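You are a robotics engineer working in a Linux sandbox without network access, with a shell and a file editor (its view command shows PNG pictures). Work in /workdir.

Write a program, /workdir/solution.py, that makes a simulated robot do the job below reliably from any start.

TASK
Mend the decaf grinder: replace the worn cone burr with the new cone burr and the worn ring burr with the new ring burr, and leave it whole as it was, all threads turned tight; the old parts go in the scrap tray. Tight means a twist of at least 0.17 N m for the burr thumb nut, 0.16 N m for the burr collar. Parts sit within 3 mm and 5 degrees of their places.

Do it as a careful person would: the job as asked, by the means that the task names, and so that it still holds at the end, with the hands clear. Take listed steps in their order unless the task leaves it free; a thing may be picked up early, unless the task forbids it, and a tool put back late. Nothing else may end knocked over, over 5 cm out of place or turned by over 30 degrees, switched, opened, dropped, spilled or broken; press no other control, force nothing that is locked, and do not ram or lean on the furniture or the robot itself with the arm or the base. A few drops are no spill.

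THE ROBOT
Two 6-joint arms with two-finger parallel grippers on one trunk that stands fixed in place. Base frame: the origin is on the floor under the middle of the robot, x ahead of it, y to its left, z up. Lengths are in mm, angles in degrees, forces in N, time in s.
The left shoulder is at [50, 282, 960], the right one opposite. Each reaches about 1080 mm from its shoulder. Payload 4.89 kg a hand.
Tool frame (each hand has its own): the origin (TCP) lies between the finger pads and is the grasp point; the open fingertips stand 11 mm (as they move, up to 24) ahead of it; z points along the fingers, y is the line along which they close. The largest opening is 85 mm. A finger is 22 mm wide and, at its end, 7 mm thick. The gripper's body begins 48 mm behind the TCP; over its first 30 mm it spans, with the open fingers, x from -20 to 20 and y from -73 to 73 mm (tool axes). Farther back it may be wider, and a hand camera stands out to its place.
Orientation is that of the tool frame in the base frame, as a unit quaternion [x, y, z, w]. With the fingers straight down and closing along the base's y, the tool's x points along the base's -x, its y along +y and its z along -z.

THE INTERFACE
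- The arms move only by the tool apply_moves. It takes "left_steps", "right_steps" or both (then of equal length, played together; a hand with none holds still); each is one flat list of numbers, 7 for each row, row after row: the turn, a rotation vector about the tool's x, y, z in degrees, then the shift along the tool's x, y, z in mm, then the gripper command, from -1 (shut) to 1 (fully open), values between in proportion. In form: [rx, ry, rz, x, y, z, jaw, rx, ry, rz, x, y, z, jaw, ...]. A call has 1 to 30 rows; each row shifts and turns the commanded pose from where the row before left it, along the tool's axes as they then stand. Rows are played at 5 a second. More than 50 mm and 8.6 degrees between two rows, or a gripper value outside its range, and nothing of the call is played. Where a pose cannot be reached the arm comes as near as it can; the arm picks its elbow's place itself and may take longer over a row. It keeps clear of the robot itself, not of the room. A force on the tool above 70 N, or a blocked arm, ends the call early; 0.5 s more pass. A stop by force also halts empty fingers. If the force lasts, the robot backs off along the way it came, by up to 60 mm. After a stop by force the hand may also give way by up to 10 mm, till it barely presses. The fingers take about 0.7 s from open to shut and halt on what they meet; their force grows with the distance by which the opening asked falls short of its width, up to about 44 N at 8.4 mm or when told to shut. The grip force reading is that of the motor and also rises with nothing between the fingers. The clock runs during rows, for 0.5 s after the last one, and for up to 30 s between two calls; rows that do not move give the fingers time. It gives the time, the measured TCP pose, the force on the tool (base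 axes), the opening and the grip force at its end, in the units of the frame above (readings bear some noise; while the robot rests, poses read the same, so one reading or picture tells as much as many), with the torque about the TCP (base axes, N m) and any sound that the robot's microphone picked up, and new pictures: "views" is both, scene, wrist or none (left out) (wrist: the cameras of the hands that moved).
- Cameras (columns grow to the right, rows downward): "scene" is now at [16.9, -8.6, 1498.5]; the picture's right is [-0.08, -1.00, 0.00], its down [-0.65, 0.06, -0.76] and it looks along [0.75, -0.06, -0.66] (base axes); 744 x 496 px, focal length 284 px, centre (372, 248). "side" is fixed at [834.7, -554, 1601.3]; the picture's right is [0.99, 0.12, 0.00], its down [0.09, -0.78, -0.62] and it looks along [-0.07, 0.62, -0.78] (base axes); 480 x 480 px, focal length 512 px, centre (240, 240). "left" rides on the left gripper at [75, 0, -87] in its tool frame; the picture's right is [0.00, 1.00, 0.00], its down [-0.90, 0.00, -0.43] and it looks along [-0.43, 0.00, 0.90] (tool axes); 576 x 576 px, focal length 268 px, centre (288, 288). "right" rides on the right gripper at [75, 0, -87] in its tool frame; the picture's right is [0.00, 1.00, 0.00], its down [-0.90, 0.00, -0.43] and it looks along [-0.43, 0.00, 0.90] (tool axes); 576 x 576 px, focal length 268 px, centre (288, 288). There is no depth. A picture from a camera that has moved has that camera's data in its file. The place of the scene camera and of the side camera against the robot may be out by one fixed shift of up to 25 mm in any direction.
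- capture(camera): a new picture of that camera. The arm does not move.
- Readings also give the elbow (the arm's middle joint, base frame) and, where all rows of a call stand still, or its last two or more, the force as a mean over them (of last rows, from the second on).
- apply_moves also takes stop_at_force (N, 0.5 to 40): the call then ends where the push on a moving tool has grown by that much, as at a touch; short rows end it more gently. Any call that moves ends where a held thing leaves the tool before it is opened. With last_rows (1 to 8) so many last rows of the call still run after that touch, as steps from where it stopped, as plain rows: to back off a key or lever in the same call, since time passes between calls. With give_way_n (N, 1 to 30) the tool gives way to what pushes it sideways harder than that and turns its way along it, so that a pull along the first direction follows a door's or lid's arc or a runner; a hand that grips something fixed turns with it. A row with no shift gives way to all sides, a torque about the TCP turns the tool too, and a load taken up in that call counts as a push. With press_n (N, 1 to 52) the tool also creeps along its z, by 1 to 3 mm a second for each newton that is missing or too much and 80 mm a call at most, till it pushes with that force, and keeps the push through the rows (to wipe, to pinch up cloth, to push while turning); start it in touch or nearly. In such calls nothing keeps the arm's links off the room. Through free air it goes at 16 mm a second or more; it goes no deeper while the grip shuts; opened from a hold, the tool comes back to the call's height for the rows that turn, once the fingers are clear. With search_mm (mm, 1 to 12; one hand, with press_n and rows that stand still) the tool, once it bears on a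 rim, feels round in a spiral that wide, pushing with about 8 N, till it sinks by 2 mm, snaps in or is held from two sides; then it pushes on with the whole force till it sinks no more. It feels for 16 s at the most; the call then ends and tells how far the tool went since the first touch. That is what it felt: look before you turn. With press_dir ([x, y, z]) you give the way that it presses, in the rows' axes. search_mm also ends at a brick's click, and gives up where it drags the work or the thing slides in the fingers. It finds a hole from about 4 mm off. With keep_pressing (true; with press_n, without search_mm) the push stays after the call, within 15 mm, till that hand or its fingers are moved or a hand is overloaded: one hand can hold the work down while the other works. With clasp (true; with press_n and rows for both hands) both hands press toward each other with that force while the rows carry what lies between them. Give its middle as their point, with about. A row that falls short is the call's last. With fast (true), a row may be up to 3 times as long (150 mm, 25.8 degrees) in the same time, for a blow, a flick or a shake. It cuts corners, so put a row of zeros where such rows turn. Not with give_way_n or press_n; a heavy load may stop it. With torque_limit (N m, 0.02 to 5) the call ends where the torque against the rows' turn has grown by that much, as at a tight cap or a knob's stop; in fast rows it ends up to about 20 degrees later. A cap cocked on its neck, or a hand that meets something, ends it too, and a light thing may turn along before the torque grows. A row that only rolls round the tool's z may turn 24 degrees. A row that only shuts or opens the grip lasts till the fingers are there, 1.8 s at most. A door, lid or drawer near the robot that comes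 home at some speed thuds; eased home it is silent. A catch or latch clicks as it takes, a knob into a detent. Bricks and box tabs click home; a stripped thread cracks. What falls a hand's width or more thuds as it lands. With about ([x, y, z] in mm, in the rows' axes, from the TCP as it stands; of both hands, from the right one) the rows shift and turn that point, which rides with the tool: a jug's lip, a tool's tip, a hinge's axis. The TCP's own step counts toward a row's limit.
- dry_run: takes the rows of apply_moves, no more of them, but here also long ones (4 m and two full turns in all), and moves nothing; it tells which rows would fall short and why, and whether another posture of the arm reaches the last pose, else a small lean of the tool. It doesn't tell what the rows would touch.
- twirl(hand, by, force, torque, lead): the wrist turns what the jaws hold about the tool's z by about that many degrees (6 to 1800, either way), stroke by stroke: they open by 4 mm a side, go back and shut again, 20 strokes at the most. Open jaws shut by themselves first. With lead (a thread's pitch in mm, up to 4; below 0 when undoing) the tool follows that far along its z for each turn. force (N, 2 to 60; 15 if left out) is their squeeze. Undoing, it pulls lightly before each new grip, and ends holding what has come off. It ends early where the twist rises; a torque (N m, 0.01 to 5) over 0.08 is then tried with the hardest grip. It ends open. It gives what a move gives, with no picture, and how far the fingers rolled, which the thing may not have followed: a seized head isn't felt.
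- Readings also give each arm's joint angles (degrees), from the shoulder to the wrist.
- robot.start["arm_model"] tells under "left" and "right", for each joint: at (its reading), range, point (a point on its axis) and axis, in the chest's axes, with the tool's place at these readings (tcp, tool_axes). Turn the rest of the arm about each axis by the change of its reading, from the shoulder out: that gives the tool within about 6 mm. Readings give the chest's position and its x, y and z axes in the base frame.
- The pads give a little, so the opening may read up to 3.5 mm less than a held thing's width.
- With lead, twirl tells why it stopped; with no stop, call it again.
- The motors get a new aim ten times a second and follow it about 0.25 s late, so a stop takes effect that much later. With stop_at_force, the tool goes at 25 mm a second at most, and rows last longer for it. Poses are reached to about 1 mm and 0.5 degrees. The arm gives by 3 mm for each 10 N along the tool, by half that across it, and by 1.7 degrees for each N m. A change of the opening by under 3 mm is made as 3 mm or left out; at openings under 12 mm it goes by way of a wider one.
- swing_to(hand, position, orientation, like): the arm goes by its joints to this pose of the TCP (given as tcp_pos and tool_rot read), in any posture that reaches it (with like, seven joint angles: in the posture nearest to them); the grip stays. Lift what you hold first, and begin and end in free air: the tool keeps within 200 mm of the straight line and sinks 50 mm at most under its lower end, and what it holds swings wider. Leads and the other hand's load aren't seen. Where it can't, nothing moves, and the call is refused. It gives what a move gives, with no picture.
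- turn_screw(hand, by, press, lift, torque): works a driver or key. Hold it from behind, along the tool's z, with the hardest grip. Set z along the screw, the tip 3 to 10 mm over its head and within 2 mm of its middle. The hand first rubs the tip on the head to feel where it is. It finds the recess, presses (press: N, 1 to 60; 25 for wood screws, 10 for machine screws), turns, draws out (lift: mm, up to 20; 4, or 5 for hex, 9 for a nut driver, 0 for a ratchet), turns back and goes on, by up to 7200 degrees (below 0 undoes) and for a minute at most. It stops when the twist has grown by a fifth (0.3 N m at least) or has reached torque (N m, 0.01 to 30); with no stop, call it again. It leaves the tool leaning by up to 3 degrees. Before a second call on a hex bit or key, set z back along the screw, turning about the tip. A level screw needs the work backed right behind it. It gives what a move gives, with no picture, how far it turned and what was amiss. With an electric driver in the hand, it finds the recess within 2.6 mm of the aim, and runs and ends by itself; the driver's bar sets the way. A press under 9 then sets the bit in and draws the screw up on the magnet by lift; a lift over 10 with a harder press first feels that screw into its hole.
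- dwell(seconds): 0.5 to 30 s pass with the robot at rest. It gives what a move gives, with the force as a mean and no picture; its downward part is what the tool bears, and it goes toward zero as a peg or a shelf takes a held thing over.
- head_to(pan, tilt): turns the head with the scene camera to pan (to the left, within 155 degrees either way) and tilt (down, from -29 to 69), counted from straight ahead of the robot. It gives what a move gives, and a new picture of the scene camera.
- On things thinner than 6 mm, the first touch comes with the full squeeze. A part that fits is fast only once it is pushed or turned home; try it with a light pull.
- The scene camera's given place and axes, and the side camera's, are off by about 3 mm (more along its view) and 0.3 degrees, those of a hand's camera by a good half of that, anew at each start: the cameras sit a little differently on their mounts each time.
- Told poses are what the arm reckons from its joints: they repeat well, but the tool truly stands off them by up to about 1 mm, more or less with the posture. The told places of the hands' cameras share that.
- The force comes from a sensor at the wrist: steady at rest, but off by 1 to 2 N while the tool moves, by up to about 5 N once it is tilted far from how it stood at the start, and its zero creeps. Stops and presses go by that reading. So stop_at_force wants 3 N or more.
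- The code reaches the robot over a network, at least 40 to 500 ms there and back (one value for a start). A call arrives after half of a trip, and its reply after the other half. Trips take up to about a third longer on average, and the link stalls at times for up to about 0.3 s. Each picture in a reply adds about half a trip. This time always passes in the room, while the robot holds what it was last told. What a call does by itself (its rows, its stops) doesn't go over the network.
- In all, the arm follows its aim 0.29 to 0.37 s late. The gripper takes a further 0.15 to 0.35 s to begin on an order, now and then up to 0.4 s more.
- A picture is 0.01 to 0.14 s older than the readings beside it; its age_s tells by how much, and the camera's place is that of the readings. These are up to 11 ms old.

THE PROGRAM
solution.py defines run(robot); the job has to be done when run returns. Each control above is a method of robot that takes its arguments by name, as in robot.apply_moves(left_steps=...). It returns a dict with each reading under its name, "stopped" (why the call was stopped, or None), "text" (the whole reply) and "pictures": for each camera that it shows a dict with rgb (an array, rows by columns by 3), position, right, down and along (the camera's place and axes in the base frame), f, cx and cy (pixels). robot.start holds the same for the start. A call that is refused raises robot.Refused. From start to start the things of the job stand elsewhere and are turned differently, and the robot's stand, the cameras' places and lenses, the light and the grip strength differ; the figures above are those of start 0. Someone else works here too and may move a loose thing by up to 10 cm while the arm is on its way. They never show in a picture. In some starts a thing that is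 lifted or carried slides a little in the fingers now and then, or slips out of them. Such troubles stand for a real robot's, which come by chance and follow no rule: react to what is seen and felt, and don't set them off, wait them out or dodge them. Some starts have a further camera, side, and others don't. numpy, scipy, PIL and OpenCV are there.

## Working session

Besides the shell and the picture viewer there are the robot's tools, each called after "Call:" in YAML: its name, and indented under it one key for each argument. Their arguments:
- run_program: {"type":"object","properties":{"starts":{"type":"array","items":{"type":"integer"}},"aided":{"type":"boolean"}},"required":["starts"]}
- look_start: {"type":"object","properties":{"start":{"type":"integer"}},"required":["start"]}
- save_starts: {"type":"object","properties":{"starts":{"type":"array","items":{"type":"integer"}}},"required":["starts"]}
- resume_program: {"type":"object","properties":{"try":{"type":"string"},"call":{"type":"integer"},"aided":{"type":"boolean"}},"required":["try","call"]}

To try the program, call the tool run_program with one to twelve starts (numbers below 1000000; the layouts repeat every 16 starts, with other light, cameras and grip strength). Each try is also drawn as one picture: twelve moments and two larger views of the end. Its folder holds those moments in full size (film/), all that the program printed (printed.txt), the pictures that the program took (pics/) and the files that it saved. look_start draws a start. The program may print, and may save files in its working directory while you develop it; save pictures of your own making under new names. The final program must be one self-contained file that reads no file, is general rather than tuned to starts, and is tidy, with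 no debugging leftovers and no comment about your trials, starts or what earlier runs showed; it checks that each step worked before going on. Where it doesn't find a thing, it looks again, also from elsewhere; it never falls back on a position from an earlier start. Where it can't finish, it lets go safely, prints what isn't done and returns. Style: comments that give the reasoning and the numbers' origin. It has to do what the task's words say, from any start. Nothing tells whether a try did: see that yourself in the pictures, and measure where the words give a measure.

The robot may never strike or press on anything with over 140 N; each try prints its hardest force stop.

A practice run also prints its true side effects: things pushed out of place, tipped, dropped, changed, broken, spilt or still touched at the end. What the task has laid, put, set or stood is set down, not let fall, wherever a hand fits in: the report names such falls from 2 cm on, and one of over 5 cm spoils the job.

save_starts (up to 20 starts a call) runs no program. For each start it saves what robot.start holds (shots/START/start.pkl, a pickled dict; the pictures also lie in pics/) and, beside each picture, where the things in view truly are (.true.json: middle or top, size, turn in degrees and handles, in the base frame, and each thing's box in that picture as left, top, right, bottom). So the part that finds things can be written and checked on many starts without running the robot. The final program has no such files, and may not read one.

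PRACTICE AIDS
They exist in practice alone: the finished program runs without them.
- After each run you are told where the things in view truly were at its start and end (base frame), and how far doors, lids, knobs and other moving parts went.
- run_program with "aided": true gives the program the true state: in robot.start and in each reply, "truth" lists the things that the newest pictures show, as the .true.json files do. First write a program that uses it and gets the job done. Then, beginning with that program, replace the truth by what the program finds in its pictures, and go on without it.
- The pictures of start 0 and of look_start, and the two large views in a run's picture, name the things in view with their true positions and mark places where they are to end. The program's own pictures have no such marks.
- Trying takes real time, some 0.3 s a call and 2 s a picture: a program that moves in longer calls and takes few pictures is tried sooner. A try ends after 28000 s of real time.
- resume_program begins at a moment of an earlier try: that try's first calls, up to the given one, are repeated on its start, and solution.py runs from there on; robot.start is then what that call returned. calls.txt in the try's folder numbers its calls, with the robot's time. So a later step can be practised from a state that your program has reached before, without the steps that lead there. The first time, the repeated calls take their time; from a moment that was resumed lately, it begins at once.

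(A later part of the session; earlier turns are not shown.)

```bash
cd /workdir && sed -n 561,1080p solution.py
```

```text
def body_outline(eye, rounding=14.0):
    """The skyline of the grinder's rounded body, and the top of its chute."""
    half = np.array([*BODY / 2, BODY_TOP / 2 - 2]) - rounding
    middle, axes = (BODY_TOP / 2 + 2) * UP, np.eye(3)
    pieces = [line([-12, -76, 45], [12, -76, 45], 10)] + [line([x, -76, 45], [x, -66, 45], 8) for x in (-12, 12)]
    for k in range(3):
        for s, t in ((1, 1), (1, -1), (-1, 1), (-1, -1)):
            a, b = s * axes[k - 1], t * axes[k - 2]
            edge = middle + (a + b) * half
            to_eye = np.array([(eye - edge) @ a, (eye - edge) @ b])
            for sign in (-1, 1) if np.linalg.norm(to_eye) > rounding else ():
                angle = np.arctan2(to_eye[1], to_eye[0]) + sign * np.arccos(rounding / np.linalg.norm(to_eye))
                if np.cos(angle) > 0 and np.sin(angle) > 0:
                    at = edge + rounding * (np.cos(angle) * a + np.sin(angle) * b)
                    pieces.append(line(at - 0.9 * half * axes[k], at + 0.9 * half * axes[k], int(half[k] / 2)))
    points, tangents = joined(pieces)
    rays = points[:, None] + np.linspace(0.01, 0.7, 70)[:, None] * (eye - points)[:, None]
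    hidden = COLLAR.inside(rays - COLLAR_SEAT * UP, 3.0) | (np.abs(rays - middle) < half + rounding / 2).all(-1)
    return points[~hidden.any(1)], tangents[~hidden.any(1)]


def colour_spots(view, colour, least):
    """The pixels of each patch of brass or red in a view."""
    r, g, b = np.moveaxis(cv2.GaussianBlur(view.rgb, (0, 0), 1.0) + 4, 2, 0)
    mask = {"brass": (g > 1.45 * b) & (r > 1.05 * g) & (r < 1.75 * g) & (r > 45),
            "red": (r > 1.9 * g) & (g < 1.45 * b) & (r > 45)}[colour] & (view.free > 0)
    count, labels, stats, _ = cv2.connectedComponentsWithStats(mask.astype(np.uint8))
    return [np.argwhere(labels == i)[:, ::-1] for i in range(1, count) if stats[i, 4] >= least]


def find_grinder(views):
    """The foot of the grinder's axis. The leaflet shows brass nuts too, but only
    the real one has round, level rims of the right size in every view."""
    best, foot = 0.0, None
    for view in views:
        for spot in colour_spots(view, "brass", 40):
            if len(spot) >= min(3000, 2 * np.prod(np.ptp(spot, axis=0))):       # too big, or a mere streak
                continue
            distance = 2 * NUT.radius * view.f / np.ptp(spot, axis=0).max()
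            ray = unit(view.on_level(spot.mean(0), view.eye[2] - 100) - view.eye)
            for far in np.arange(0.6, 1.5, 0.015) * distance:
                at, shifts = view.eye + far * ray - NUT_TOP * UP, grid(4, 1.0)
                score = np.mean([scan(head_outline, at, np.eye(3), [v], shifts).max() for v in views])
                if score > best:
                    best, foot = score, at
    return foot, best


def best_turn(outline, foot, yaws, views, half, step, slack=0):
    """The place, yaw and agreement at which an upright outline suits best."""
    best, shifts = (foot, 0.0, -1.0), grid(half, step)
    for yaw in yaws:
        score = scan(outline, foot, turn(UP, yaw), views, shifts, slack)
        at = np.unravel_index(score.argmax(), score.shape)
        if score[at] > best[2]:
            best = (foot + shifts[at], float(yaw), float(score[at]))
    return best


def find_tray(views, level):
    best = (None, 0.0, 0.0)
    for view in views:
        for spot in colour_spots(view, "red", 1500):
            flat = view.on_level(spot, level + TRAY_RIM)[:, :2].astype(np.float32)
            middle, size, yaw = cv2.minAreaRect(flat)
            if min(size) > 50 and max(size) < 190:
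                yaws = [yaw + a + b for a in (0, 90) for b in range(-8, 9, 2)]
                found = best_turn(tray_outline, np.array([*middle, level]), yaws, views, 30, 1.5, 1)
                best = max(best, found, key=lambda f: f[2])
    return best


def find_board(views, grinder, tray):
    """The board's middle, yaw and score. It carries the grinder and the tray, and
    along all four sides it is less blue than the table beside it."""
    step, best = 2.0, (None, 0.0, -1.0)
    shifts, (a, b) = grid((260, 520), step), np.round(BOARD / 2 / step).astype(int)
    blues = [np.dstack([np.log(cv2.GaussianBlur(v.rgb[..., 2], (0, 0), 0.8) + 10), v.free]) for v in views]
    for yaw in np.arange(-15, 15.1, 0.5):
        places = (grinder + tray) / 2 + shifts @ turn(UP, yaw).T
        flat = np.array([sample(blue, v.project(places)) for blue, v in zip(blues, views)])
        sides = []
        for k, across, along in ((0, a, b), (1, b, a)):
            ahead, behind = np.roll(flat, -1, k + 1), np.roll(flat, 1, k + 1)
            seen = np.minimum(ahead[..., 1], behind[..., 1]) > 0.99
            rise = (np.tanh((ahead - behind)[..., 0] / 0.05) * seen).sum(0) / np.maximum(seen.sum(0), 1)
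            rise = ndimage.uniform_filter1d(rise, 2 * along - 15, axis=1 - k, mode="constant")
            sides += [np.roll(ndimage.maximum_filter1d(s * rise, 2, axis=k), -s * across, k) for s in (-1, 1)]
        score = np.mean(sides, axis=0)
        for p in (grinder, tray):
            score[(np.abs((p - places) @ turn(UP, yaw))[..., :2] > BOARD / 2 - 30).any(-1)] = -1
        at = np.unravel_index(score.argmax(), score.shape)
        best = max(best, (places[at], float(yaw), float(score[at])), key=lambda f: f[2])
    # Soft shade beside the board widens that step; the sharp edges then fix its place.
    middle, yaw, _ = best_turn(lambda eye: joined(rectangle(BOARD, 0.0, 15, 8)), best[0],
                               best[1] + np.arange(-2, 2.1, 0.25), views, (6, 20), 1.0, 1)
    return middle, yaw, best[2]


def resting(shape, axis):
    """How far above its support a part's middle is, with its axis this way."""
    r, z = shape.profile.T
    return -((z - shape.height / 2) * axis[2] - r * np.hypot(*axis[:2])).min()


def all_round(tilts, density):
    """Axes with these tilts, toward all sides; about density of them for a level one."""
    axes = []
    for tilt in np.radians(tilts):
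        count = 1 if np.sin(tilt) < 0.01 else int(density * np.sin(tilt)) + 4
        axes += [np.cos(tilt) * UP + np.sin(tilt) * heading(a) for a in np.arange(count) * 360 / count]
    return axes


def busy_places(views, places, step):
    """For a grid of places: how much they show edges of all directions, as a part
    does and as bare board, a shadow's edge or the board's rim do not."""
    total, count = 0.0, 0.0
    for view in views:
        uv = view.project(places)
        grain = sample(view.grain, uv)
        layers = np.dstack([grain, np.linalg.norm(grain, axis=-1), sample(view.free, uv)])
        soft = ndimage.gaussian_filter(layers, (8 / step, 8 / step, 0))
        total = total + soft[..., 2] - np.linalg.norm(soft[..., :2], axis=-1)
        count = count + soft[..., 3]
    return total / np.maximum(count, 1.0)


def lay(shape, support, R):
    """The foot of a part with these axes that rests on the point support."""
    return support + resting(shape, R[:, 2]) * UP - R[:, 2] * shape.height / 2


def guess_poses(shape, axes, views, support, half, step, vacant):
    """For each axis, the (agreement, foot, R) of a part that rests near support with its middle
    in a vacant place; the best first. They count by the two views that show it best: it may
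    be hidden in others."""
    guesses, shifts = [], grid(half, step)
    views = [v for v in views if any(v.shows(p) for p in support + shape.height / 2 * UP + half * BALL * [1, 1, 0])]
    for axis in axes if views else ():
        R = tilt_to(axis)
        foot = lay(shape, support, R)
        scores = np.sort([scan(shape.outline, foot, R, [v], shifts, 1) for v in views], axis=0)
        score = ndimage.gaussian_filter(scores[-2:].mean(0), 0.5) * vacant(foot + axis * shape.height / 2 + shifts)
        at = np.unravel_index(score.argmax(), score.shape)
        guesses.append((float(score[at]), foot + shifts[at], R))
    return sorted(guesses, key=lambda g: -g[0])


def find_tabs(foot, R, views):
    """R, spun about the ring's axis till the tabs lie along its x, and how many times
    better that spin suits than any other. All else on the ring looks the same from one
    degree to the next; a tab is a patch 14 degrees wide that differs from both sides."""
    section = np.array([(r, TAB_TOP) for r in np.linspace(24, TAB_OUT, 8)]
                       + [(TAB_OUT, z) for z in np.arange(1, TAB_TOP, 1.5)])
    own = section[:, :1, None] * circle(1.0, 0.0, 360)[0] + section[:, 1:, None] * UP
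    total, count = 0.0, 0.0
    for view in views:
        eye, uv = R.T @ (view.eye - foot), view.project(foot + own @ R.T)
        rays = own[:, :, None] + np.linspace(0.02, 0.3, 20)[:, None] * (eye - own)[:, :, None]
        seen = ~RING.inside(rays, 0.7).any(-1) & (sample(view.free, uv) > 0.99)
        seen = seen & np.roll(seen, 11, 1) & np.roll(seen, -11, 1)
        grey = np.log(sample(cv2.GaussianBlur(view.rgb.mean(2), (0, 0), 0.6), uv) + 15)
        soft = ndimage.uniform_filter1d(grey, 5, axis=1, mode="wrap")
        patch = np.maximum((soft - np.roll(soft, 13, 1)) * (soft - np.roll(soft, -13, 1)), 0)
        step = np.abs(np.roll(grey, 2, 1) - np.roll(grey, -2, 1))
        signs = np.minimum(np.sqrt([patch, np.roll(step, 7, 1) * np.roll(step, -7, 1)]), 0.25).sum(0)
        total, count = total + (signs * seen).sum(0), count + seen.sum(0)
    score = (total[:180] + total[180:]) / np.maximum(count[:180] + count[180:], 12)
    score = ndimage.gaussian_filter1d(score, 2, mode="wrap")
    spin = score.argmax()
    rival = score[np.abs(wrap(np.arange(180) - spin, 180)) > 22].max()
    return R @ turn(UP, spin), score[spin] / max(rival, 1e-3)


# ---------------------------------------------------------------- the bench

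STEEPEST = 66.0     # degrees from upright: tilted further, the hand's body would meet the table


class Part:
    """One of the six loose parts, and what is known of where it is."""

    def __init__(self, name, shape, seat, girth, tip_heights, pitch=0.0, lead_in=0.0):
        self.name, self.shape, self.seat = name, shape, seat
        self.girth = girth                       # its width where the fingers take it
        self.tip_heights = tip_heights           # how far above its foot their tips may be
        self.pitch, self.lead_in = pitch, lead_in    # not yet screwed on, it rests lead_in high
        self.radius = TAB_OUT if shape is RING else shape.radius
        # The tilts at which it can rest: upright, on its side (the cone on both rims), upside down.
        self.stances = (0.0, 102.7 if shape is CONE else 90.0, 180.0)
        self.foot, self.R = None, np.eye(3)
        self.fitted = False                      # it is on its seat, or on the way down its thread
        self.engaged = False                     # its thread has taken
        self.tumbled = False                     # it may lie any way up
        self.fallen = False                      # it was dropped, and has not been set down since
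        self.hold = None                         # its foot and axes in the tool's, while held
        self.span = None                         # its width in a rough grip, while that is used
        self.misses = []                         # places where it seemed to be, but wasn't got
        self.balked = []                         # tool axes with which it wasn't got
        self.drags = 0                           # how often it has been drawn out of a corner

    middle = property(lambda self: self.foot + self.R[:, 2] * self.shape.height / 2)
    tilt = property(lambda self: angle_between(self.R[:, 2], UP))
    waist = property(lambda self: self.span or self.girth)
    widest = property(lambda self: self.waist if self.span or self.tilt < 50 else 2 * self.radius)
    opening = property(lambda self: self.widest + (8 if self.span else 15))

    def hold_for(self, spin, lean, tip_height):
        """The hold with the tool turned thus against the part. From below, the tips' height
        counts from its top; from the side, they reach 5 mm past its axis. The nut is so low
        that slanting pads have to take it with their corners, or it squirts out of them."""
        tool = down(spin, lean)
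        corner = 7 * (self.shape is NUT) * tool[2, 0] * tool[:, 0]
        if abs(lean) <= STEEPEST:
            tip = tip_height * UP + corner
        elif abs(lean) >= 180 - STEEPEST:
            tip = (self.shape.height - tip_height) * UP - corner
        else:
            tip = (tip_height + 11) * UP + 5 * tool[:, 2]
        return (tip_ahead(self.waist) * tool[:, 2] - tip) @ tool, tool.T

    def skin(self, foot, R, margin=0.0):
        heights = np.linspace(-margin, self.shape.height + margin, 4)
        rings = [circle(r, z, 16)[0] for z in heights for r in (self.radius + margin, self.radius / 2, 0.0)]
        return foot + np.concatenate(rings) @ R.T

    def rims(self):
        """Points on its rims as it lies, counted from its middle."""
        return np.concatenate([circle(r, z - self.shape.height / 2)[0] for r, z in self.shape.profile]) @ self.R.T

    def backing(self, hold):
        """How far the tool has to draw back for the fingertips to be well clear of it."""
        return tip_ahead(self.waist) - self.skin(*hold)[:, 2].min() + 6


def tool_pose(hold, foot, R):
    tool = R @ hold[1].T
    return foot - tool @ hold[0], tool


def outside(*past):
    """The distance to a solid from the distances past its faces; below 0 inside."""
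    return np.sqrt(sum(np.maximum(d, 0) ** 2 for d in past)) + np.minimum(functools.reduce(np.maximum, past), 0)


def own_axes(points, origin, R):
    return np.moveaxis((points - origin) @ R, -1, 0)


def box_distance(points, foot, yaw, size, height):
    x, y, z = np.abs(own_axes(points, foot + height / 2 * UP, turn(UP, yaw)))
    return outside(x - size[0] / 2, y - size[1] / 2, z - height / 2)


def drum_distance(points, foot, R, radius, height):
    x, y, z = own_axes(points, foot, R)
    return outside(np.sqrt(x * x + y * y) - radius, np.abs(z - height / 2) - height / 2)


def cheapest(options, further):
    """Of (cost, choice) pairs: the least sum with further(choice), which is slow to
    work out and gives a cost of 0 or more and a result. Returns sum and result."""
    best = (np.inf, None)
    for cost, choice in sorted(options, key=lambda o: o[0]):
        if cost >= best[0] - 0.5:
            break
        more, result = further(choice)
        if cost + more < best[0]:
            best = (cost + more, result)
    return best


class Bench:
    """Where everything stands, and how a hand can get at it."""

    def __init__(self, parts):
        self.parts, self.strays = parts, []      # strays: places where something unknown lies
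        self.grinder = self.board = self.tray = None
        self.grinder_yaw = self.board_yaw = self.tray_yaw = 0.0

    level = property(lambda self: self.grinder[2])

    def inset(self, points, middle, yaw, size):
        """How far inside a level rectangle the points are."""
        x, y, _ = np.abs(own_axes(points, middle, turn(UP, yaw)))
        return -outside(x - size[0] / 2, y - size[1] / 2)

    def on_board(self, points):
        return self.inset(points, self.board, self.board_yaw, BOARD)

    def in_tray(self, points):
        return self.inset(points, self.tray, self.tray_yaw, TRAY)

    def on_body(self, points):
        return self.inset(points, self.grinder, self.grinder_yaw, BODY)

    def to_leaflet(self, points):
        """The leaflet, 290 high, stands 24 or more behind the board and leans back by 1 in 4."""
        x, _, z = own_axes(points, self.board, turn(UP, self.board_yaw))
        return outside(BOARD[0] / 2 + 24 + z / 4 - x, z - 290)

    def off_axis(self, point):
        return np.hypot(*(point - self.grinder)[:2])

    def on_axis(self, part):
        return part.foot is not None and self.off_axis(part.middle) < 3 and part.tilt < 10

    def ground(self, points):
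        """The points, dropped on to whatever is under them."""
        z = np.select([self.on_body(points) > 0, self.in_tray(points) > 0, self.on_board(points) > 0],
                      [BODY_TOP, TRAY_FLOOR, 0.0], -BOARD_THICK)
        return points + (self.level + z - points[..., 2])[..., None] * UP

    def past_grinder(self, views, height):
        """The views, blind where the grinder's body and head hide what rests at this height."""
        if height > self.level + BODY_TOP / 2:
            return views
        body = block(*np.outer(BODY / 2 - 3, (-1, 1)), (45, BODY_TOP - 3)) @ turn(UP, self.grinder_yaw).T
        head = np.concatenate([circle(FLANGE, BODY_TOP)[0], circle(RING.radius, NUT_TOP)[0]])
        return [view.behind([self.grinder + body, self.grinder + head]) for view in views]

    def vacant(self, part, middles):
        """Whether a part could have its middle at these points: not in the grinder's body, the leaflet,
        another loose part, or its own like. Parts of different kinds nest on the grinder."""
        least = min(part.radius, part.shape.height / 2) - 7          # the body's corners are rounded
        free = box_distance(middles, self.grinder, self.grinder_yaw, BODY, BODY_TOP) > least
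        free = free & (self.to_leaflet(middles) > 0)
        for other in self.parts:
            if other is not part and other.foot is not None and (other.shape is part.shape or not other.fitted):
                free = free & (np.linalg.norm(middles - other.middle, axis=-1) > part.shape.height / 2)
        return free

    def standing(self, points, skip):
        """The distances to the things that stand about."""
        chute, switch = (self.grinder + turn(UP, self.grinder_yaw) @ at for at in ([0, -68, 0], [35, -64, 0]))
        d = [box_distance(points, self.grinder, self.grinder_yaw, BODY + 4, BODY_TOP - 10),
             box_distance(points, switch, self.grinder_yaw, (22, 12), 45),
             box_distance(points, chute, self.grinder_yaw, (28, 22), 47)]
        d += [drum_distance(points, p.foot, p.R, p.radius, p.shape.height) for p in self.parts
              if p is not skip and p.foot is not None and p.hold is None and not p.fitted]
        if self.tray is not None:
            wall = np.abs(self.in_tray(points) - 3) - 3
            d.append(outside(wall, points[..., 2] - self.level - TRAY_RIM))
        if self.board is not None:
            d.append(self.to_leaflet(points))
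        return np.min(d, axis=0)

    def room(self, points, skip=None):
        """The least distance to what a part may rest on, which is known to a millimetre,
        and the least distance to what stands about."""
        level = np.eye(3)
        d = [points[:, 2] - self.level + BOARD_THICK,
             box_distance(points, self.grinder, self.grinder_yaw, BODY, BODY_TOP)]
        d += [drum_distance(points, self.grinder, level, r, top)
              for r, top in ((FLANGE, BURR_SEAT), (HOLDER, HOLDER_TOP), (SHAFT, SHAFT_TOP))]
        d += [drum_distance(points, p.foot, p.R, p.radius, p.shape.height)
              for p in self.parts if p is not skip and p.fitted]
        if self.board is not None:
            d += [box_distance(points, self.board - BOARD_THICK * UP, self.board_yaw, BOARD + 10, BOARD_THICK),
                  box_distance(points, self.tray, self.tray_yaw, TRAY, TRAY_FLOOR)]
        return np.min(d), self.standing(points, skip).min()

    def clearance(self, arm, p, R):
        """The room round an arm at this pose, with what it carries."""
        points = arm.body(p, R, arm.width)
        if arm.load:
            points = np.concatenate([points, p + arm.load.skin(*arm.load.hold) @ R.T])
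        return min(*self.room(points), arm.own_room(p, R))

    def route(self, arm, goal):
        """Poses that lead to goal: up, across and down, as low as leaves 12 mm all round.
        If need be, a leaning hand is set upright for the way across."""
        ends = [(arm.pos, arm.rot), goal]
        own = np.concatenate([hand_points(round(arm.width))] + ([arm.load.skin(*arm.load.hold)] if arm.load else []))
        tight = [self.clearance(arm, *end) for end in ends]

        def via(p, R, height):
            p = p + max(0.0, self.level + height - (p + own @ R.T)[:, 2].min()) * UP
            while arm.spare_reach(p, R) < 0.5:
                p = p - 3 * heading(arm.bearing(p))
            return p, R

        def lack(path):
            poses = [q for a, b in zip(ends[:1] + path, path) for q in arm.between(a, b, 10, 12)]
            worst = 0.0
            for p, R in poses:
                wanted = min(12, *(t + 0.15 * np.linalg.norm(p - end[0]) - 0.5 for t, end in zip(tight, ends)))
                got = self.clearance(arm, p, R)
                if got < min(2, min(tight) - 0.5) or arm.spare_reach(p, R) < -8:
                    return np.inf, None
                worst = max(worst, wanted - got)
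            return 30 * worst, path

        # 50 mm is above any loose part, also one that someone has moved unseen.
        upright = [ends[0]] + [(p, down(yaw_of(R))) for p, R in ends] + [ends[1]]
        paths = [(height + more, [via(*stop, height) for stop in stops] + [goal])
                 for height in (50, 75, 100, 135, 170, 220) for more, stops in ((0, ends), (200, upright))]
        path = cheapest(paths, lack)[1]
        if path is None:
            raise Setback("no clear way for the %s hand" % arm.name)
        return path

    def vantage(self, arm, target, distance, yaw, aside=0.0):
        """A clear pose from which the camera sees target, as near and as upright as may be.
        The target is that far ahead of the TCP, and aside toward the camera."""
        ahead, options = arm.bearing(target), []
        for more in (0, 15, 30, 50, 75, 105, 140, 200):
            for lean in range(0, 50, 3):
                R = turn(heading(ahead - 90), lean) @ down(ahead + yaw)
                p = target - R @ [aside, 0, distance + more]
                if arm.spare_reach(p, R) > 5:
                    options.append((more + 2 * lean, (p, R)))
        pose = cheapest(options, lambda pose: (0 if self.clearance(arm, *pose) > 12 else np.inf, pose))[1]
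        if pose is None:
            raise Setback("the %s hand can't get a view" % arm.name)
        return pose

    def lift(self, part, foot, R):
        """How far straight up a part has to go from this pose to be free."""
        middle = foot + R[:, 2] * part.shape.height / 2
        top = NUT_TOP + 2 if self.off_axis(middle) < FLANGE else TRAY_RIM + 10 if self.in_tray(middle) > 0 else 15
        return max(self.level + top - middle[2] + resting(part.shape, R[:, 2]), 8.0)

    def stretch(self, arm, part, hold, foot, R):
        """What it costs in reach, tilt and roll to hold a part at this pose; more if much the
        same has just failed."""
        p, tool = tool_pose(hold, foot, R)
        tilt = angle_between(tool[:, 2], -UP)
        if tilt > STEEPEST:
            return np.inf
        reach = min(arm.spare_reach(q, tool) for q in (p, p + self.lift(part, foot, R) * UP, p - 25 * tool[:, 2]))
        roll = abs(arm.roll(p, tool))
        if reach < 0.5 or roll > 155:
            return np.inf
        failed = sum(np.abs(tool - other).max() < 0.5 for other in part.balked)
        return max(0, 12 - reach) + roll / 30 + tilt / 4 + max(0, tilt - 45) + 25 * failed

    def crowding(self, arm, part, hold, foot, R):
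        """What it costs in lack of room for the fingers, shut or open and drawing back."""
        p, tool = tool_pose(hold, foot, R)
        points = arm.body(p, tool, part.waist)
        lowest = points[points[:, 2].argmin()]
        if lowest[2] < self.ground(lowest)[2] or arm.own_room(p, tool) < 3:
            return np.inf
        way = np.linspace(p, p - part.backing(hold) * tool[:, 2], 3)
        under, beside = self.room(np.concatenate([points] + [arm.body(q, tool, part.opening) for q in way]), part)
        return np.inf if min(under, beside) < 1.4 else 2 * max(0, 10 - beside)

    def spots(self, part, goal, arms):
        """Places for a part, each with its cost: its seat, in the tray, or free board in
        reach of these arms."""
        if goal == "seat":
            return [(0.0, self.grinder + (part.seat + part.lead_in) * UP)]
        if goal == "tray":
            own = grid(TRAY / 2 - part.radius - 10, 4).reshape(-1, 3)
            places = self.tray + TRAY_FLOOR * UP + own @ turn(UP, self.tray_yaw).T
            # The ring goes a little to one end, which leaves the other for the cone.
            costs = np.linalg.norm(own - [0, 14 if part.shape is RING else -30, 0], axis=1) / 5
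            wanted = 14
        else:
            places = self.board + grid(BOARD / 2 - part.radius - 10, 8).reshape(-1, 3) @ turn(UP, self.board_yaw).T
            places = places[self.in_tray(places) < 0]
            reach = np.array([[arm.spare_reach(p + 75 * UP, FLIP) for arm in arms] for p in places])
            costs = ((np.maximum(30 - reach, 0) / 4 + 2 * np.maximum(5 - reach, 0)).sum(1)
                     + np.linalg.norm(places - self.grinder, axis=1) / 40
                     + np.maximum(part.radius + 35 - self.on_board(places), 0) / 3)
            wanted = 55
        free = np.min([self.standing(places + 10 * UP, part)]
                      + [np.linalg.norm(places - s, axis=1) - 25 for s in self.strays], axis=0) - part.radius
        costs = np.where(free > 4, costs + np.maximum(wanted - free, 0), np.inf)
        chosen = []
        for i in np.argsort(costs)[:np.isfinite(costs).sum()]:
            if len(chosen) < 12 and all(np.linalg.norm(places[i] - p) > wanted / 2 for _, p in chosen):
                chosen.append((costs[i], places[i]))
        chosen = [(cost - chosen[0][0], p) for cost, p in chosen]
        if goal != "tray" and self.in_tray(part.middle) < 0:
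            chosen += [(cost + 100, p) for cost, p in self.spots(part, "tray", arms)[:3]]     # as a last resort
        return chosen

    def placing(self, arm, part, hold, spots, stance):
        """The cost, and the part's foot and axes, of the best way to set it down at a spot."""
        # It is tipped to the side that leaves the tool steepest; if in line with it, about the closing line.
        across = np.cross(UP, hold[1][2]) + 1e-3 * hold[1][1]
        tipped = min((turn(across, s * stance) for s in (1, -1)), key=lambda R: R[2] @ hold[1][2])
        options = []
        for cost, spot in spots:
            keyed = part.shape is RING and self.off_axis(spot) < 1
            for spin in self.grinder_yaw + np.arange(0, 360, 180 if keyed else 15):
                R = turn(UP, spin) @ tipped
                pose = (lay(part.shape, spot, R), R)
                ahead = self.righting(arm, part, *pose) if stance == part.stances[1] and self.in_tray(spot) < 0 else 0
                options.append((cost + ahead + self.stretch(arm, part, hold, *pose), pose))
        return cheapest(options, lambda pose: (self.crowding(arm, part, hold, *pose), pose))

    def righting(self, arm, part, foot, R):
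        """A cost for laying a part on its side where the hand can't then come at it from its
        top end, at 45 degrees, to stand it up. That is easiest with its top toward the robot."""
        toward = unit(R[:, 2] + UP)
        wrist = foot + np.array([60, 100, 140])[:, None] * toward
        tool = tilt_to(toward) @ FLIP
        return (max(0, 20 - arm.spare_reach(foot, tool)) + max(0, 60 - self.standing(wrist, part).min()) / 2
                + 15 * (1 + R[:, 2] @ heading(arm.bearing(foot))))

    def taking(self, arms, part, spots, stance, most_lean):
        """The cost of the best way to take a part to one of the spots; its arm, hold and last pose."""
        # A ring is taken across its plain wall; its tabs stay within 40 degrees of the tool's x.
        tabbed = part.shape is RING and part.tilt < 50
        spins = [s for s in range(0, 360, 10) if not tabbed or abs(wrap(s, 180)) <= 40]
        leans = [a for a in range(-180, 180, 5) if abs(abs(a) - stance) <= most_lean]
        heights = part.tip_heights
        if part.pitch and part.fitted:
            leans, heights = [0] * (0 in leans), heights[:1]
        options, placings = [], {}
        for arm, spin, lean in itertools.product(arms, spins, leans):
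            hold = part.hold_for(spin, lean, heights[0])
            cost = abs(abs(lean) - stance) / 2 + self.stretch(arm, part, hold, part.foot, part.R)
            options += [(cost + h - heights[0], (arm, spin, lean, h)) for h in heights]
```

```bash
cd /workdir && sed -n 1081,1480p solution.py
```

```text
        def further(choice):
            arm, spin, lean, height = choice
            hold = part.hold_for(spin, lean, height)
            key = (arm, spin % 180 if tabbed and len(spots) == 1 else 0, lean, height)
            cost = self.crowding(arm, part, hold, part.foot, part.R)
            if cost == np.inf:
                return cost, None
            if key not in placings:
                placings[key] = self.placing(arm, part, hold, spots, stance)
            return cost + placings[key][0], (arm, hold, placings[key][1])

        return cheapest(options, further)

    def nipping(self, arms, part):
        """A rough grip for a part in a corner: the fingertips close level on what sticks out,
        whichever way it lies. Returns the arm, the hold and the part's width there, or None."""
        rims, options = part.rims(), []
        for arm, yaw, lean, aside in itertools.product(arms, range(0, 360, 10), (0, 15, 30, 45), (0, 4, 8)):
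            tool = down(yaw, lean)
            across = rims @ tool[:, 1]
            span = np.ptp(across) + 2 * (part.radius - part.shape.radius)
            p = (part.middle + down(yaw) @ [aside, (across.max() + across.min()) / 2, 0]
                 + (3 - tip_ahead(min(span, 85))) * tool[:, 2])
            hold = ((part.foot - p) @ tool, tool.T @ part.R)
            # Its least width is the surest grip: at any other it swivels as the fingers close.
            options.append((2 * aside + span + self.stretch(arm, part, hold, part.foot, part.R), (arm, hold, span)))

        def further(choice):
            arm, hold, part.span = choice
            cost = self.crowding(arm, part, hold, part.foot, part.R)
            part.span = None
            return cost, choice

        return cheapest([option for option in options if option[1][2] < 77], further)[1]

    def dragging(self, arms, part):
        """For a part that no grip fits: the arm and pose that set the shut fingertips on its top,
        and the level pull of 20 mm that leads furthest into the open; or None."""
        pulls, low = circle(20.0, 0.0, 24)[0], self.ground(part.middle) + 10 * UP
        open_by = [self.standing(low + t * pulls, part) for t in (0, 0.5, 1, 2, 3)]
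        gain = np.where(np.minimum(*open_by[1:3]) > open_by[0] - 1, np.minimum(open_by, 50).sum(0), -np.inf)
        if gain.max() == -np.inf or self.on_body(part.middle) > 0:
            return None
        pull, rims, options = pulls[gain.argmax()], part.rims(), []
        top = part.middle + rims[rims[:, 2] > rims[:, 2].max() - 1].mean(0)
        for arm, yaw, lean in itertools.product(arms, range(0, 360, 15), (0, 15, 30)):
            R = down(yaw, lean)
            p = top - tip_ahead(0) * R[:, 2]
            if min(arm.spare_reach(p + 20 * UP, R), arm.own_room(p, R)) > 5 and abs(arm.roll(p, R)) < 155:
                options.append((lean + abs(arm.roll(p, R)) / 30, (arm, p, R, pull)))

        def further(choice):
            arm, p, R, _ = choice
            p = p - (6 if part.shape in (RING, COLLAR) else 2) * UP        # the tips may enter a wide bore
            room = min(self.room(np.concatenate([arm.body(q, R, 0) for q in (p, p + pull)]), part))
            return np.inf if room < 1.4 else 2 * max(0, 10 - room), choice

        return cheapest(options, further)[1]


# ---------------------------------------------------------------- looking round

# How well an outline agrees with the edges: a part in plain view gives 0.7 to 0.9. One that is
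# half hidden gives less, as does, among the many poses of a fallen part, a fit by chance.
PLAIN, FAIR = 0.66, 0.53


class Scout:
    """Moves the hands about and keeps the picture of the bench up to date."""

    def __init__(self, robot, parts):
        self.link = Link(robot)
        self.arms = [Arm(self.link, name) for name in ("left", "right")]
        self.bench, self.worker = Bench(parts), None

    def move(self, arm, p, R, mm=25.0, **options):
        """A straight move; says whether it was stopped. A part that slips out is a setback."""
        stopped = arm.follow([(p, R)], mm, **options)
        self.check_grip(arm)
        return stopped

    def check_grip(self, arm):
        part = arm.load
        if part and arm.width < part.waist - 5:
            part.foot, part.R = self.bench.ground(arm.pos + arm.rot @ part.hold[0]), np.eye(3)
            part.hold = part.span = arm.load = None
            part.tumbled = part.fallen = True
            raise Setback("the %s slipped out of the fingers" % part.name)

    def travel(self, arm, p, R):
        for other in self.arms:
            if other is not arm:
                self.park(other)
        self.go(arm, p, R)

    def go(self, arm, p, R):
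        arm.parked = False
        for via, Q in self.bench.route(arm, (p, R)):
            if np.linalg.norm(via - arm.pos) > 1.5 or np.abs(Q - arm.rot).max() > 0.03:
                stopped = self.move(arm, via, Q, 25 if arm.load else 40)
                if stopped:
                    raise Setback("the %s hand was stopped: %s" % (arm.name, stopped))

    def park(self, arm):
        if not arm.parked:
            self.go(arm, arm.rest, FLIP)
            arm.parked = True

    def look(self, arm, target, distance, yaw=0.0, aside=0.0):
        if arm.opening < 80:
            arm.jaws(85)
        self.travel(arm, *self.bench.vantage(arm, target, distance, yaw, aside))
        return arm.picture()

    def arm_for(self, place):
        """The working hand if it gets there freely with a lean of some 15 degrees, else the nearer."""
        p = place + 50 * UP
        return max(self.arms, key=lambda arm: min(arm.spare_reach(p, FLIP) + 60, arm.own_room(p, FLIP) - 45, 0)
                   + (arm is self.worker))

    def set_grinder(self, foot):
        """Notes the grinder's place; what sits on it goes along."""
        bench = self.bench
        for part in bench.parts:
            if bench.on_axis(part):
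                part.foot = foot + (part.foot[2] - bench.level) * UP
            elif part.fitted:
                part.foot = foot + part.seat * UP
            if part.fitted:
                part.R = turn(UP, bench.grinder_yaw)
        bench.grinder = foot

    def overview(self):
        """Views of the whole table, from well above anything on it, and the grinder in them."""
        for arm in self.arms:
            arm.jaws(85)
            arm.follow([(arm.rest, FLIP)], 40)
        for x, y, lean in ((790, 150, 10), (700, 100, 20), (760, 260, 5)):
            views = []
            for arm in self.arms:
                arm.follow([(np.array([x, arm.side * y, 1060.0]), down(0, lean))], 40)
                views.append(arm.picture())
                arm.follow([(arm.rest, FLIP)], 40)
                arm.parked = True
            foot, score = find_grinder(views)
            if score > 0.45:
                self.set_grinder(foot)
                return views
        raise Trouble("the grinder was not found")

    def measure_grinder(self):
        """Finds the grinder's axis and height, and the error of both cameras with it."""
        bench = self.bench
        arm = self.worker = max(self.arms, key=lambda arm: arm.spare_reach(bench.grinder + 160 * UP, FLIP))
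        foot, score = find_grinder([self.look(arm, bench.grinder + NUT_TOP * UP, 90, yaw, 25) for yaw in (-60, 60)])
        if score < 0.5:
            raise Setback("that was not the grinder")
        self.set_grinder(foot)
        # A camera's height is the one error that rolling the wrist doesn't show, so the nut is touched.
        arm.jaws(0)
        top, R = foot + (NUT_TOP + tip_ahead(0)) * UP, down(arm.bearing(foot))
        self.travel(arm, top + 16 * UP, R)
        touched = self.move(arm, top - 12 * UP, R, 1.5, stop_at_force=4)
        self.set_grinder(foot + (arm.pos - top)[2] * UP)
        self.move(arm, arm.pos + 16 * UP, R)
        if not touched:
            raise Setback("the nut was not felt")
        for arm in sorted(self.arms, key=lambda arm: arm is self.worker):
            views = [self.look(arm, bench.grinder + NUT_TOP * UP, 28, yaw, aside)
                     for yaw, aside in ((90, 75), (90, -25), (0, 0), (-90, -25), (-90, 75))]
            arm.camera.reset()
            foot, met = calibrate(nut_outline, bench.grinder + NUT_SEAT * UP, views)
            self.set_grinder(foot - NUT_SEAT * UP)
        if met < 0.45:
            raise Setback("the nut's outline does not fit")
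        return views

    def measure_yaw(self, near, others=()):
        """The turn of the grinder's body, which is also that of the slots for the ring's tabs."""
        bench = self.bench
        _, yaw, _ = best_turn(body_outline, bench.grinder, np.arange(0, 360, 2), [*near, *others], 0, 1.5)
        _, R, _ = fit(body_outline, bench.grinder, turn(UP, yaw), near, (1, 1, 1, 0, 0, 3), (5, 4, 3, 3))
        bench.grinder_yaw = float(np.degrees(np.arctan2(R[1, 0], R[0, 0])))
        self.set_grinder(bench.grinder)

    def measure_board(self, views):
        bench = self.bench
        tray, tray_yaw, score = find_tray(views, bench.level)
        if score < 0.5:
            raise Setback("the scrap tray was not found")
        board, board_yaw, _ = find_board(views, bench.grinder, tray)
        bench.tray, bench.tray_yaw, bench.board, bench.board_yaw = tray, tray_yaw, board, board_yaw

    def sweep(self, back=0.0, yaw=0.0):
        """Views along the board, near enough to tell the parts."""
        places = [self.bench.board + turn(UP, self.bench.board_yaw) @ [back, y, 0] for y in (220, 80, -60, -200)]
        nearest = [max(self.arms, key=lambda arm: arm.spare_reach(p, FLIP)) for p in places]
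        return [self.look(arm, p, 200, yaw, 25) for arm, p in zip(nearest, places)]

    def survey(self):
        """Finds the grinder, the tray and the board; returns views of the board."""
        for _ in range(3):
            try:
                high = self.overview()
                near = self.measure_grinder()
                self.measure_board(high)
                low = self.sweep()
                self.measure_board(high + low)
                self.measure_yaw(near, low)
                return high + low
            except Setback as why:
                print("looking again:", why)
        raise Trouble("the bench could not be made out")

    def flange_outline(self, eye):
        """The bright flange's rim, as far as the parts on the grinder leave it to be seen."""
        points, tangents = circle(FLANGE, BURR_SEAT, 72)
        rays = points[:, None] + np.linspace(0.01, 0.4, 40)[:, None] * (eye - points)[:, None]
        seen = np.ones(len(points), bool)
        for part in filter(self.bench.on_axis, self.bench.parts):
            seen &= ~part.shape.inside(rays - (part.foot[2] - self.bench.level) * UP, 1.0).any(1)
        return points[seen], tangents[seen]

    def check_grinder(self, closely=False):
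        """Makes sure that the grinder stands where it stood, or finds it anew."""
        bench, arm, level = self.bench, self.worker, np.eye(3)
        view = self.look(arm, bench.grinder + BURR_SEAT * UP, 85, 0, 30)
        foot, score = best_shift(self.flange_outline, bench.grinder, level, [view], 5, 0.25)
        if score > 0.5 and bench.off_axis(foot) < 0.9 and not closely:
            return
        if score <= 0.5 or bench.off_axis(foot) > 4:
            views = [self.look(arm, bench.grinder + BURR_SEAT * UP, 170, yaw, 50) for yaw in (-50, 50)]
            foot, score = best_shift(self.flange_outline, bench.grinder, level, views, 120, 1.0)
            if score < 0.4:
                raise Setback("the grinder is not to be seen")
            self.set_grinder(foot)
        views = [view] + [self.look(arm, foot + BURR_SEAT * UP, 85, yaw, 50) for yaw in (-90, 90)]
        self.set_grinder(fit(self.flange_outline, foot, level, views, (3, 3, 0, 0, 0, 0))[0])
        self.measure_yaw(views)

    def check_tray(self):
        """Makes sure that the tray stands where it stood, or finds it anew with what is in it."""
        bench = self.bench
        views = bench.past_grinder([self.look(self.arm_for(bench.tray), bench.tray, 130, 0, 30)], bench.level)
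        tray, yaw, score = best_turn(tray_outline, bench.tray, bench.tray_yaw + np.arange(-3, 4), views, 6, 0.75)
        if score < 0.6:
            tray, yaw, score = find_tray(self.sweep(), bench.level)
            if score < 0.5:
                raise Setback("the scrap tray is not to be seen")
            for part in bench.parts:
                if part.foot is not None and bench.in_tray(part.middle) > 0:
                    part.foot = tray + turn(UP, yaw - bench.tray_yaw) @ (part.foot - bench.tray)
        bench.tray, bench.tray_yaw = tray, yaw

    def is_bare(self, part, spot):
        """Whether no other part has been moved on to this spot; notes it if one has."""
        bench, spot = self.bench, self.bench.ground(spot)
        views = bench.past_grinder([self.look(self.arm_for(spot), spot, 130, 0, 30)], bench.level)
        for other in bench.parts:
            if other is not part and not other.fitted:
                for score, foot, _ in guess_poses(other.shape, [UP], views, spot, part.radius + other.radius + 15,
                                                  0.8, lambda middles: bench.standing(middles, None) > 0):
                    if score > 0.62:
                        bench.strays.append(foot)
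                        return False
        return True

    def ways_to_lie(self, part, near, wide):
        """The ways that a part may lie within wide of here, in groups, the likeliest first. Each way
        is a set of axes and the point that it would rest on: the ground, or the grinder's head."""
        bench = self.bench
        about = near + np.concatenate([[0 * UP], circle(wide, 0.0, 12)[0]])
        ground = sorted(set(bench.ground(about)[:, 2]))
        if part.tumbled:
            head = bench.level + np.arange(BURR_SEAT, SHAFT_TOP + 1, 4) if bench.off_axis(near) < FLANGE + 10 else []
            groups = [[(part.stances, 20, ground), ((0, 180), 0, head)],
                      [(range(16, 180, 16), 36, ground)],
                      [((10, 170, *range(20, 180, 20)), 18, head)]]
        else:       # it stands, or was left tipped over an edge
            groups = [[((0,), 0, ground)], [((16, 32), 36, ground[:-1][:1])]]
        return [[(all_round(tilts, density), near + (z - near[2]) * UP) for tilts, density, zs in group for z in zs]
                for group in groups]

    def look_round(self, place, distance, aside=0.0):
        """Three views of a place; from its open side if it is in the lee of the grinder's body."""
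        bench, arm, middle = self.bench, self.arm_for(place), 0.0
        if -45 < bench.on_body(place) < 0:
            x, y, _ = bench.grinder - place
            middle = np.clip(wrap(np.degrees(np.arctan2(y, x)) - arm.bearing(place)), -85, 85)
        return [self.look(arm, place, distance, middle + yaw, aside) for yaw in (-70, 0, 70)]

    def sightings(self, part, seen, axes, support):
        """The likeliest poses of a part that rests near support: each one's score, foot, axes and
        the views that count. A doubtful one, in a place where it was missed before, scores less."""
        bench, shape, vacant = self.bench, part.shape, functools.partial(self.bench.vacant, part)
        views = bench.past_grinder(seen, support[2])
        for _, foot, R in guess_poses(shape, axes, views, support, 22, 0.8 if len(axes) == 1 else 1.0, vacant)[:4]:
            square = abs(R[2, 2]) > 0.999 and support[2] < bench.level + BURR_SEAT
            loose = (3, 3, 0.25, 0, 0, 0) if square else (3, 3, 3, 8, 8, 8)
            foot, R, met = fit(shape.outline, foot, R, views, loose, (5, 4, 3, 2, 1.5))
            middle = foot + R[:, 2] * shape.height / 2
            score = (met + best_shift(shape.outline, foot, R, views, 0, 1)[1]) / 2 + 0.03 * square
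            # Upside down, the nut shows all the edges that it does upright, and its neck too.
            score += 0.06 * (shape is NUT and R[2, 2] < -0.9)
            score -= 0.1 * (score < PLAIN) * sum(np.linalg.norm(middle - miss) < 12 for miss in part.misses)
            if vacant(middle):
                yield score, foot, R, views

    def inspect(self, part, near):
        """Looks for a part close to this place, and returns the best sighting."""
        low = self.bench.ground(near)[2] + part.shape.height / 2
        seen = self.look_round(near + max(low - near[2], 0) * UP, 60)
        best = (0.0, None, None, seen)
        for group in self.ways_to_lie(part, near, part.radius + 15):
            best = max([best] + [s for way in group for s in self.sightings(part, seen, *way)], key=lambda s: s[0])
            if best[0] > PLAIN:
                break
        return best

    def candidates(self, part, views, last):
        """The places in these views that might be the part, likeliest first. Those are tried
        that show edges, and those round its last place and round the grinder, which may hide it.
        Off the board, edges are mostly the table's own, and count for less."""
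        bench, vacant = self.bench, functools.partial(self.bench.vacant, part)
        past = bench.past_grinder(views, bench.level)
        places = bench.ground(bench.board + grid(TABLE / 2, 2.0) @ turn(UP, bench.board_yaw).T) + 13 * UP
        busy = busy_places(past, places, 2.0)
        busy[(bench.standing(places, part) < 8) | (bench.on_body(places) > -8)] = 0
        peaks = (busy == ndimage.maximum_filter(busy, 13)) & (busy > 0.2)
        tiles = [(place, 20) for place in places[peaks][np.argsort(-busy[peaks])[:12]]]
        tiles += [(at + shift, 32) for at in (bench.grinder, last) if at is not None
                  for shift in grid(60, 60).reshape(-1, 3)]
        ranked = []
        for place, half in tiles:
            for axes, support in itertools.chain(*self.ways_to_lie(part, place, half + 12)):
                if len(axes) > 50 or support[2] >= bench.level + BURR_SEAT:       # too many to try everywhere
                    continue
                shown = past if support[2] < bench.level + 20 else views
                for score, foot, R in guess_poses(part.shape, axes, shown, support, half, 1.5, vacant)[:2]:
                    middle = foot + R[:, 2] * part.shape.height / 2
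                    if abs(bench.ground(middle)[2] - support[2]) <= BOARD_THICK + 1:
                        ranked.append((score, middle))
        ranked += [(0.45 + b / 4, place) for b, place in zip(busy[peaks], places[peaks])]
        if part.tumbled:
            ranked.append((0.6, bench.grinder + HOLDER_TOP * UP))
        chosen = []
        for _, place in sorted(ranked, key=lambda r: 0.1 * (bench.on_board(r[1]) < 0) - r[0]):
            if all(np.linalg.norm((place - other)[:2]) > 18 for other in chosen):
                chosen.append(place)
        return chosen[:4]

    def leads(self, part, views):
        """Lists of places where a part may be, ever further afield, each with the fit that
        is to be believed if none of them shows it plainly."""
        last = None if part.foot is None else part.middle
        if last is not None:
            yield [last], PLAIN
        if part.tumbled:
            yield self.candidates(part, self.look_round(self.bench.ground(last), 150, 25), last), FAIR
        yield self.candidates(part, views or self.sweep(), last), FAIR
        part.tumbled = True
        for back, yaw in ((70, 60), (-70, -60)):
            yield self.candidates(part, self.sweep(back, yaw), last), FAIR - 0.04

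    def search(self, part, views=None):
        """Finds a part, where it was last or anywhere on the table, and notes its pose."""
        best = (0.0,)
        for places, enough in self.leads(part, views):
            for place in places:
                try:
                    best = max(best, self.inspect(part, place), key=lambda b: b[0])
                except Setback as why:
                    print("passing over a place:", why)
                if best[0] > (PLAIN if part.tumbled else FAIR):
                    enough = 0.0
                    break
            if best[0] > enough:
                _, foot, R, views = best
                part.foot, part.R = foot, find_tabs(foot, R, views)[0] if part.shape is RING else R
                part.tumbled = part.tumbled and part.tilt > 1
                self.bench.strays = [s for s in self.bench.strays if np.linalg.norm(s - foot) > 45]
                return
        raise Trouble("the %s was not found where a hand can take it" % part.name)

    def gauge(self, part, view):
        """How far above its seat a part stands on the grinder's axis, and how well it shows."""
        seat, level = self.bench.grinder + part.seat * UP, np.eye(3)
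        shifts = np.arange(-2, 16, 0.25)[:, None, None] * UP + np.arange(-1, 1.1, 0.5)[:, None] * view.tool[:, 1]
        score = scan(part.shape.outline, seat, level, [view], shifts)
        foot, _, _ = fit(part.shape.outline, seat + shifts.reshape(-1, 3)[score.argmax()], level, [view],
                         (0.2, 0.2, 3, 0, 0, 0), (2, 1.5, 1.5))
        return (foot - seat)[2], score.max()

    def has_crept(self, arm, part):
        """Sees whether the part has sagged or pivoted between the pads, and if so brings its
        hold up to date. One picture tells a sag to about 2 mm and a pivot to about 4 degrees,
        but only while the part's top faces the camera."""
        if part.span or angle_between(part.hold[1][:, 2], -UP) > 30:
            return False
```

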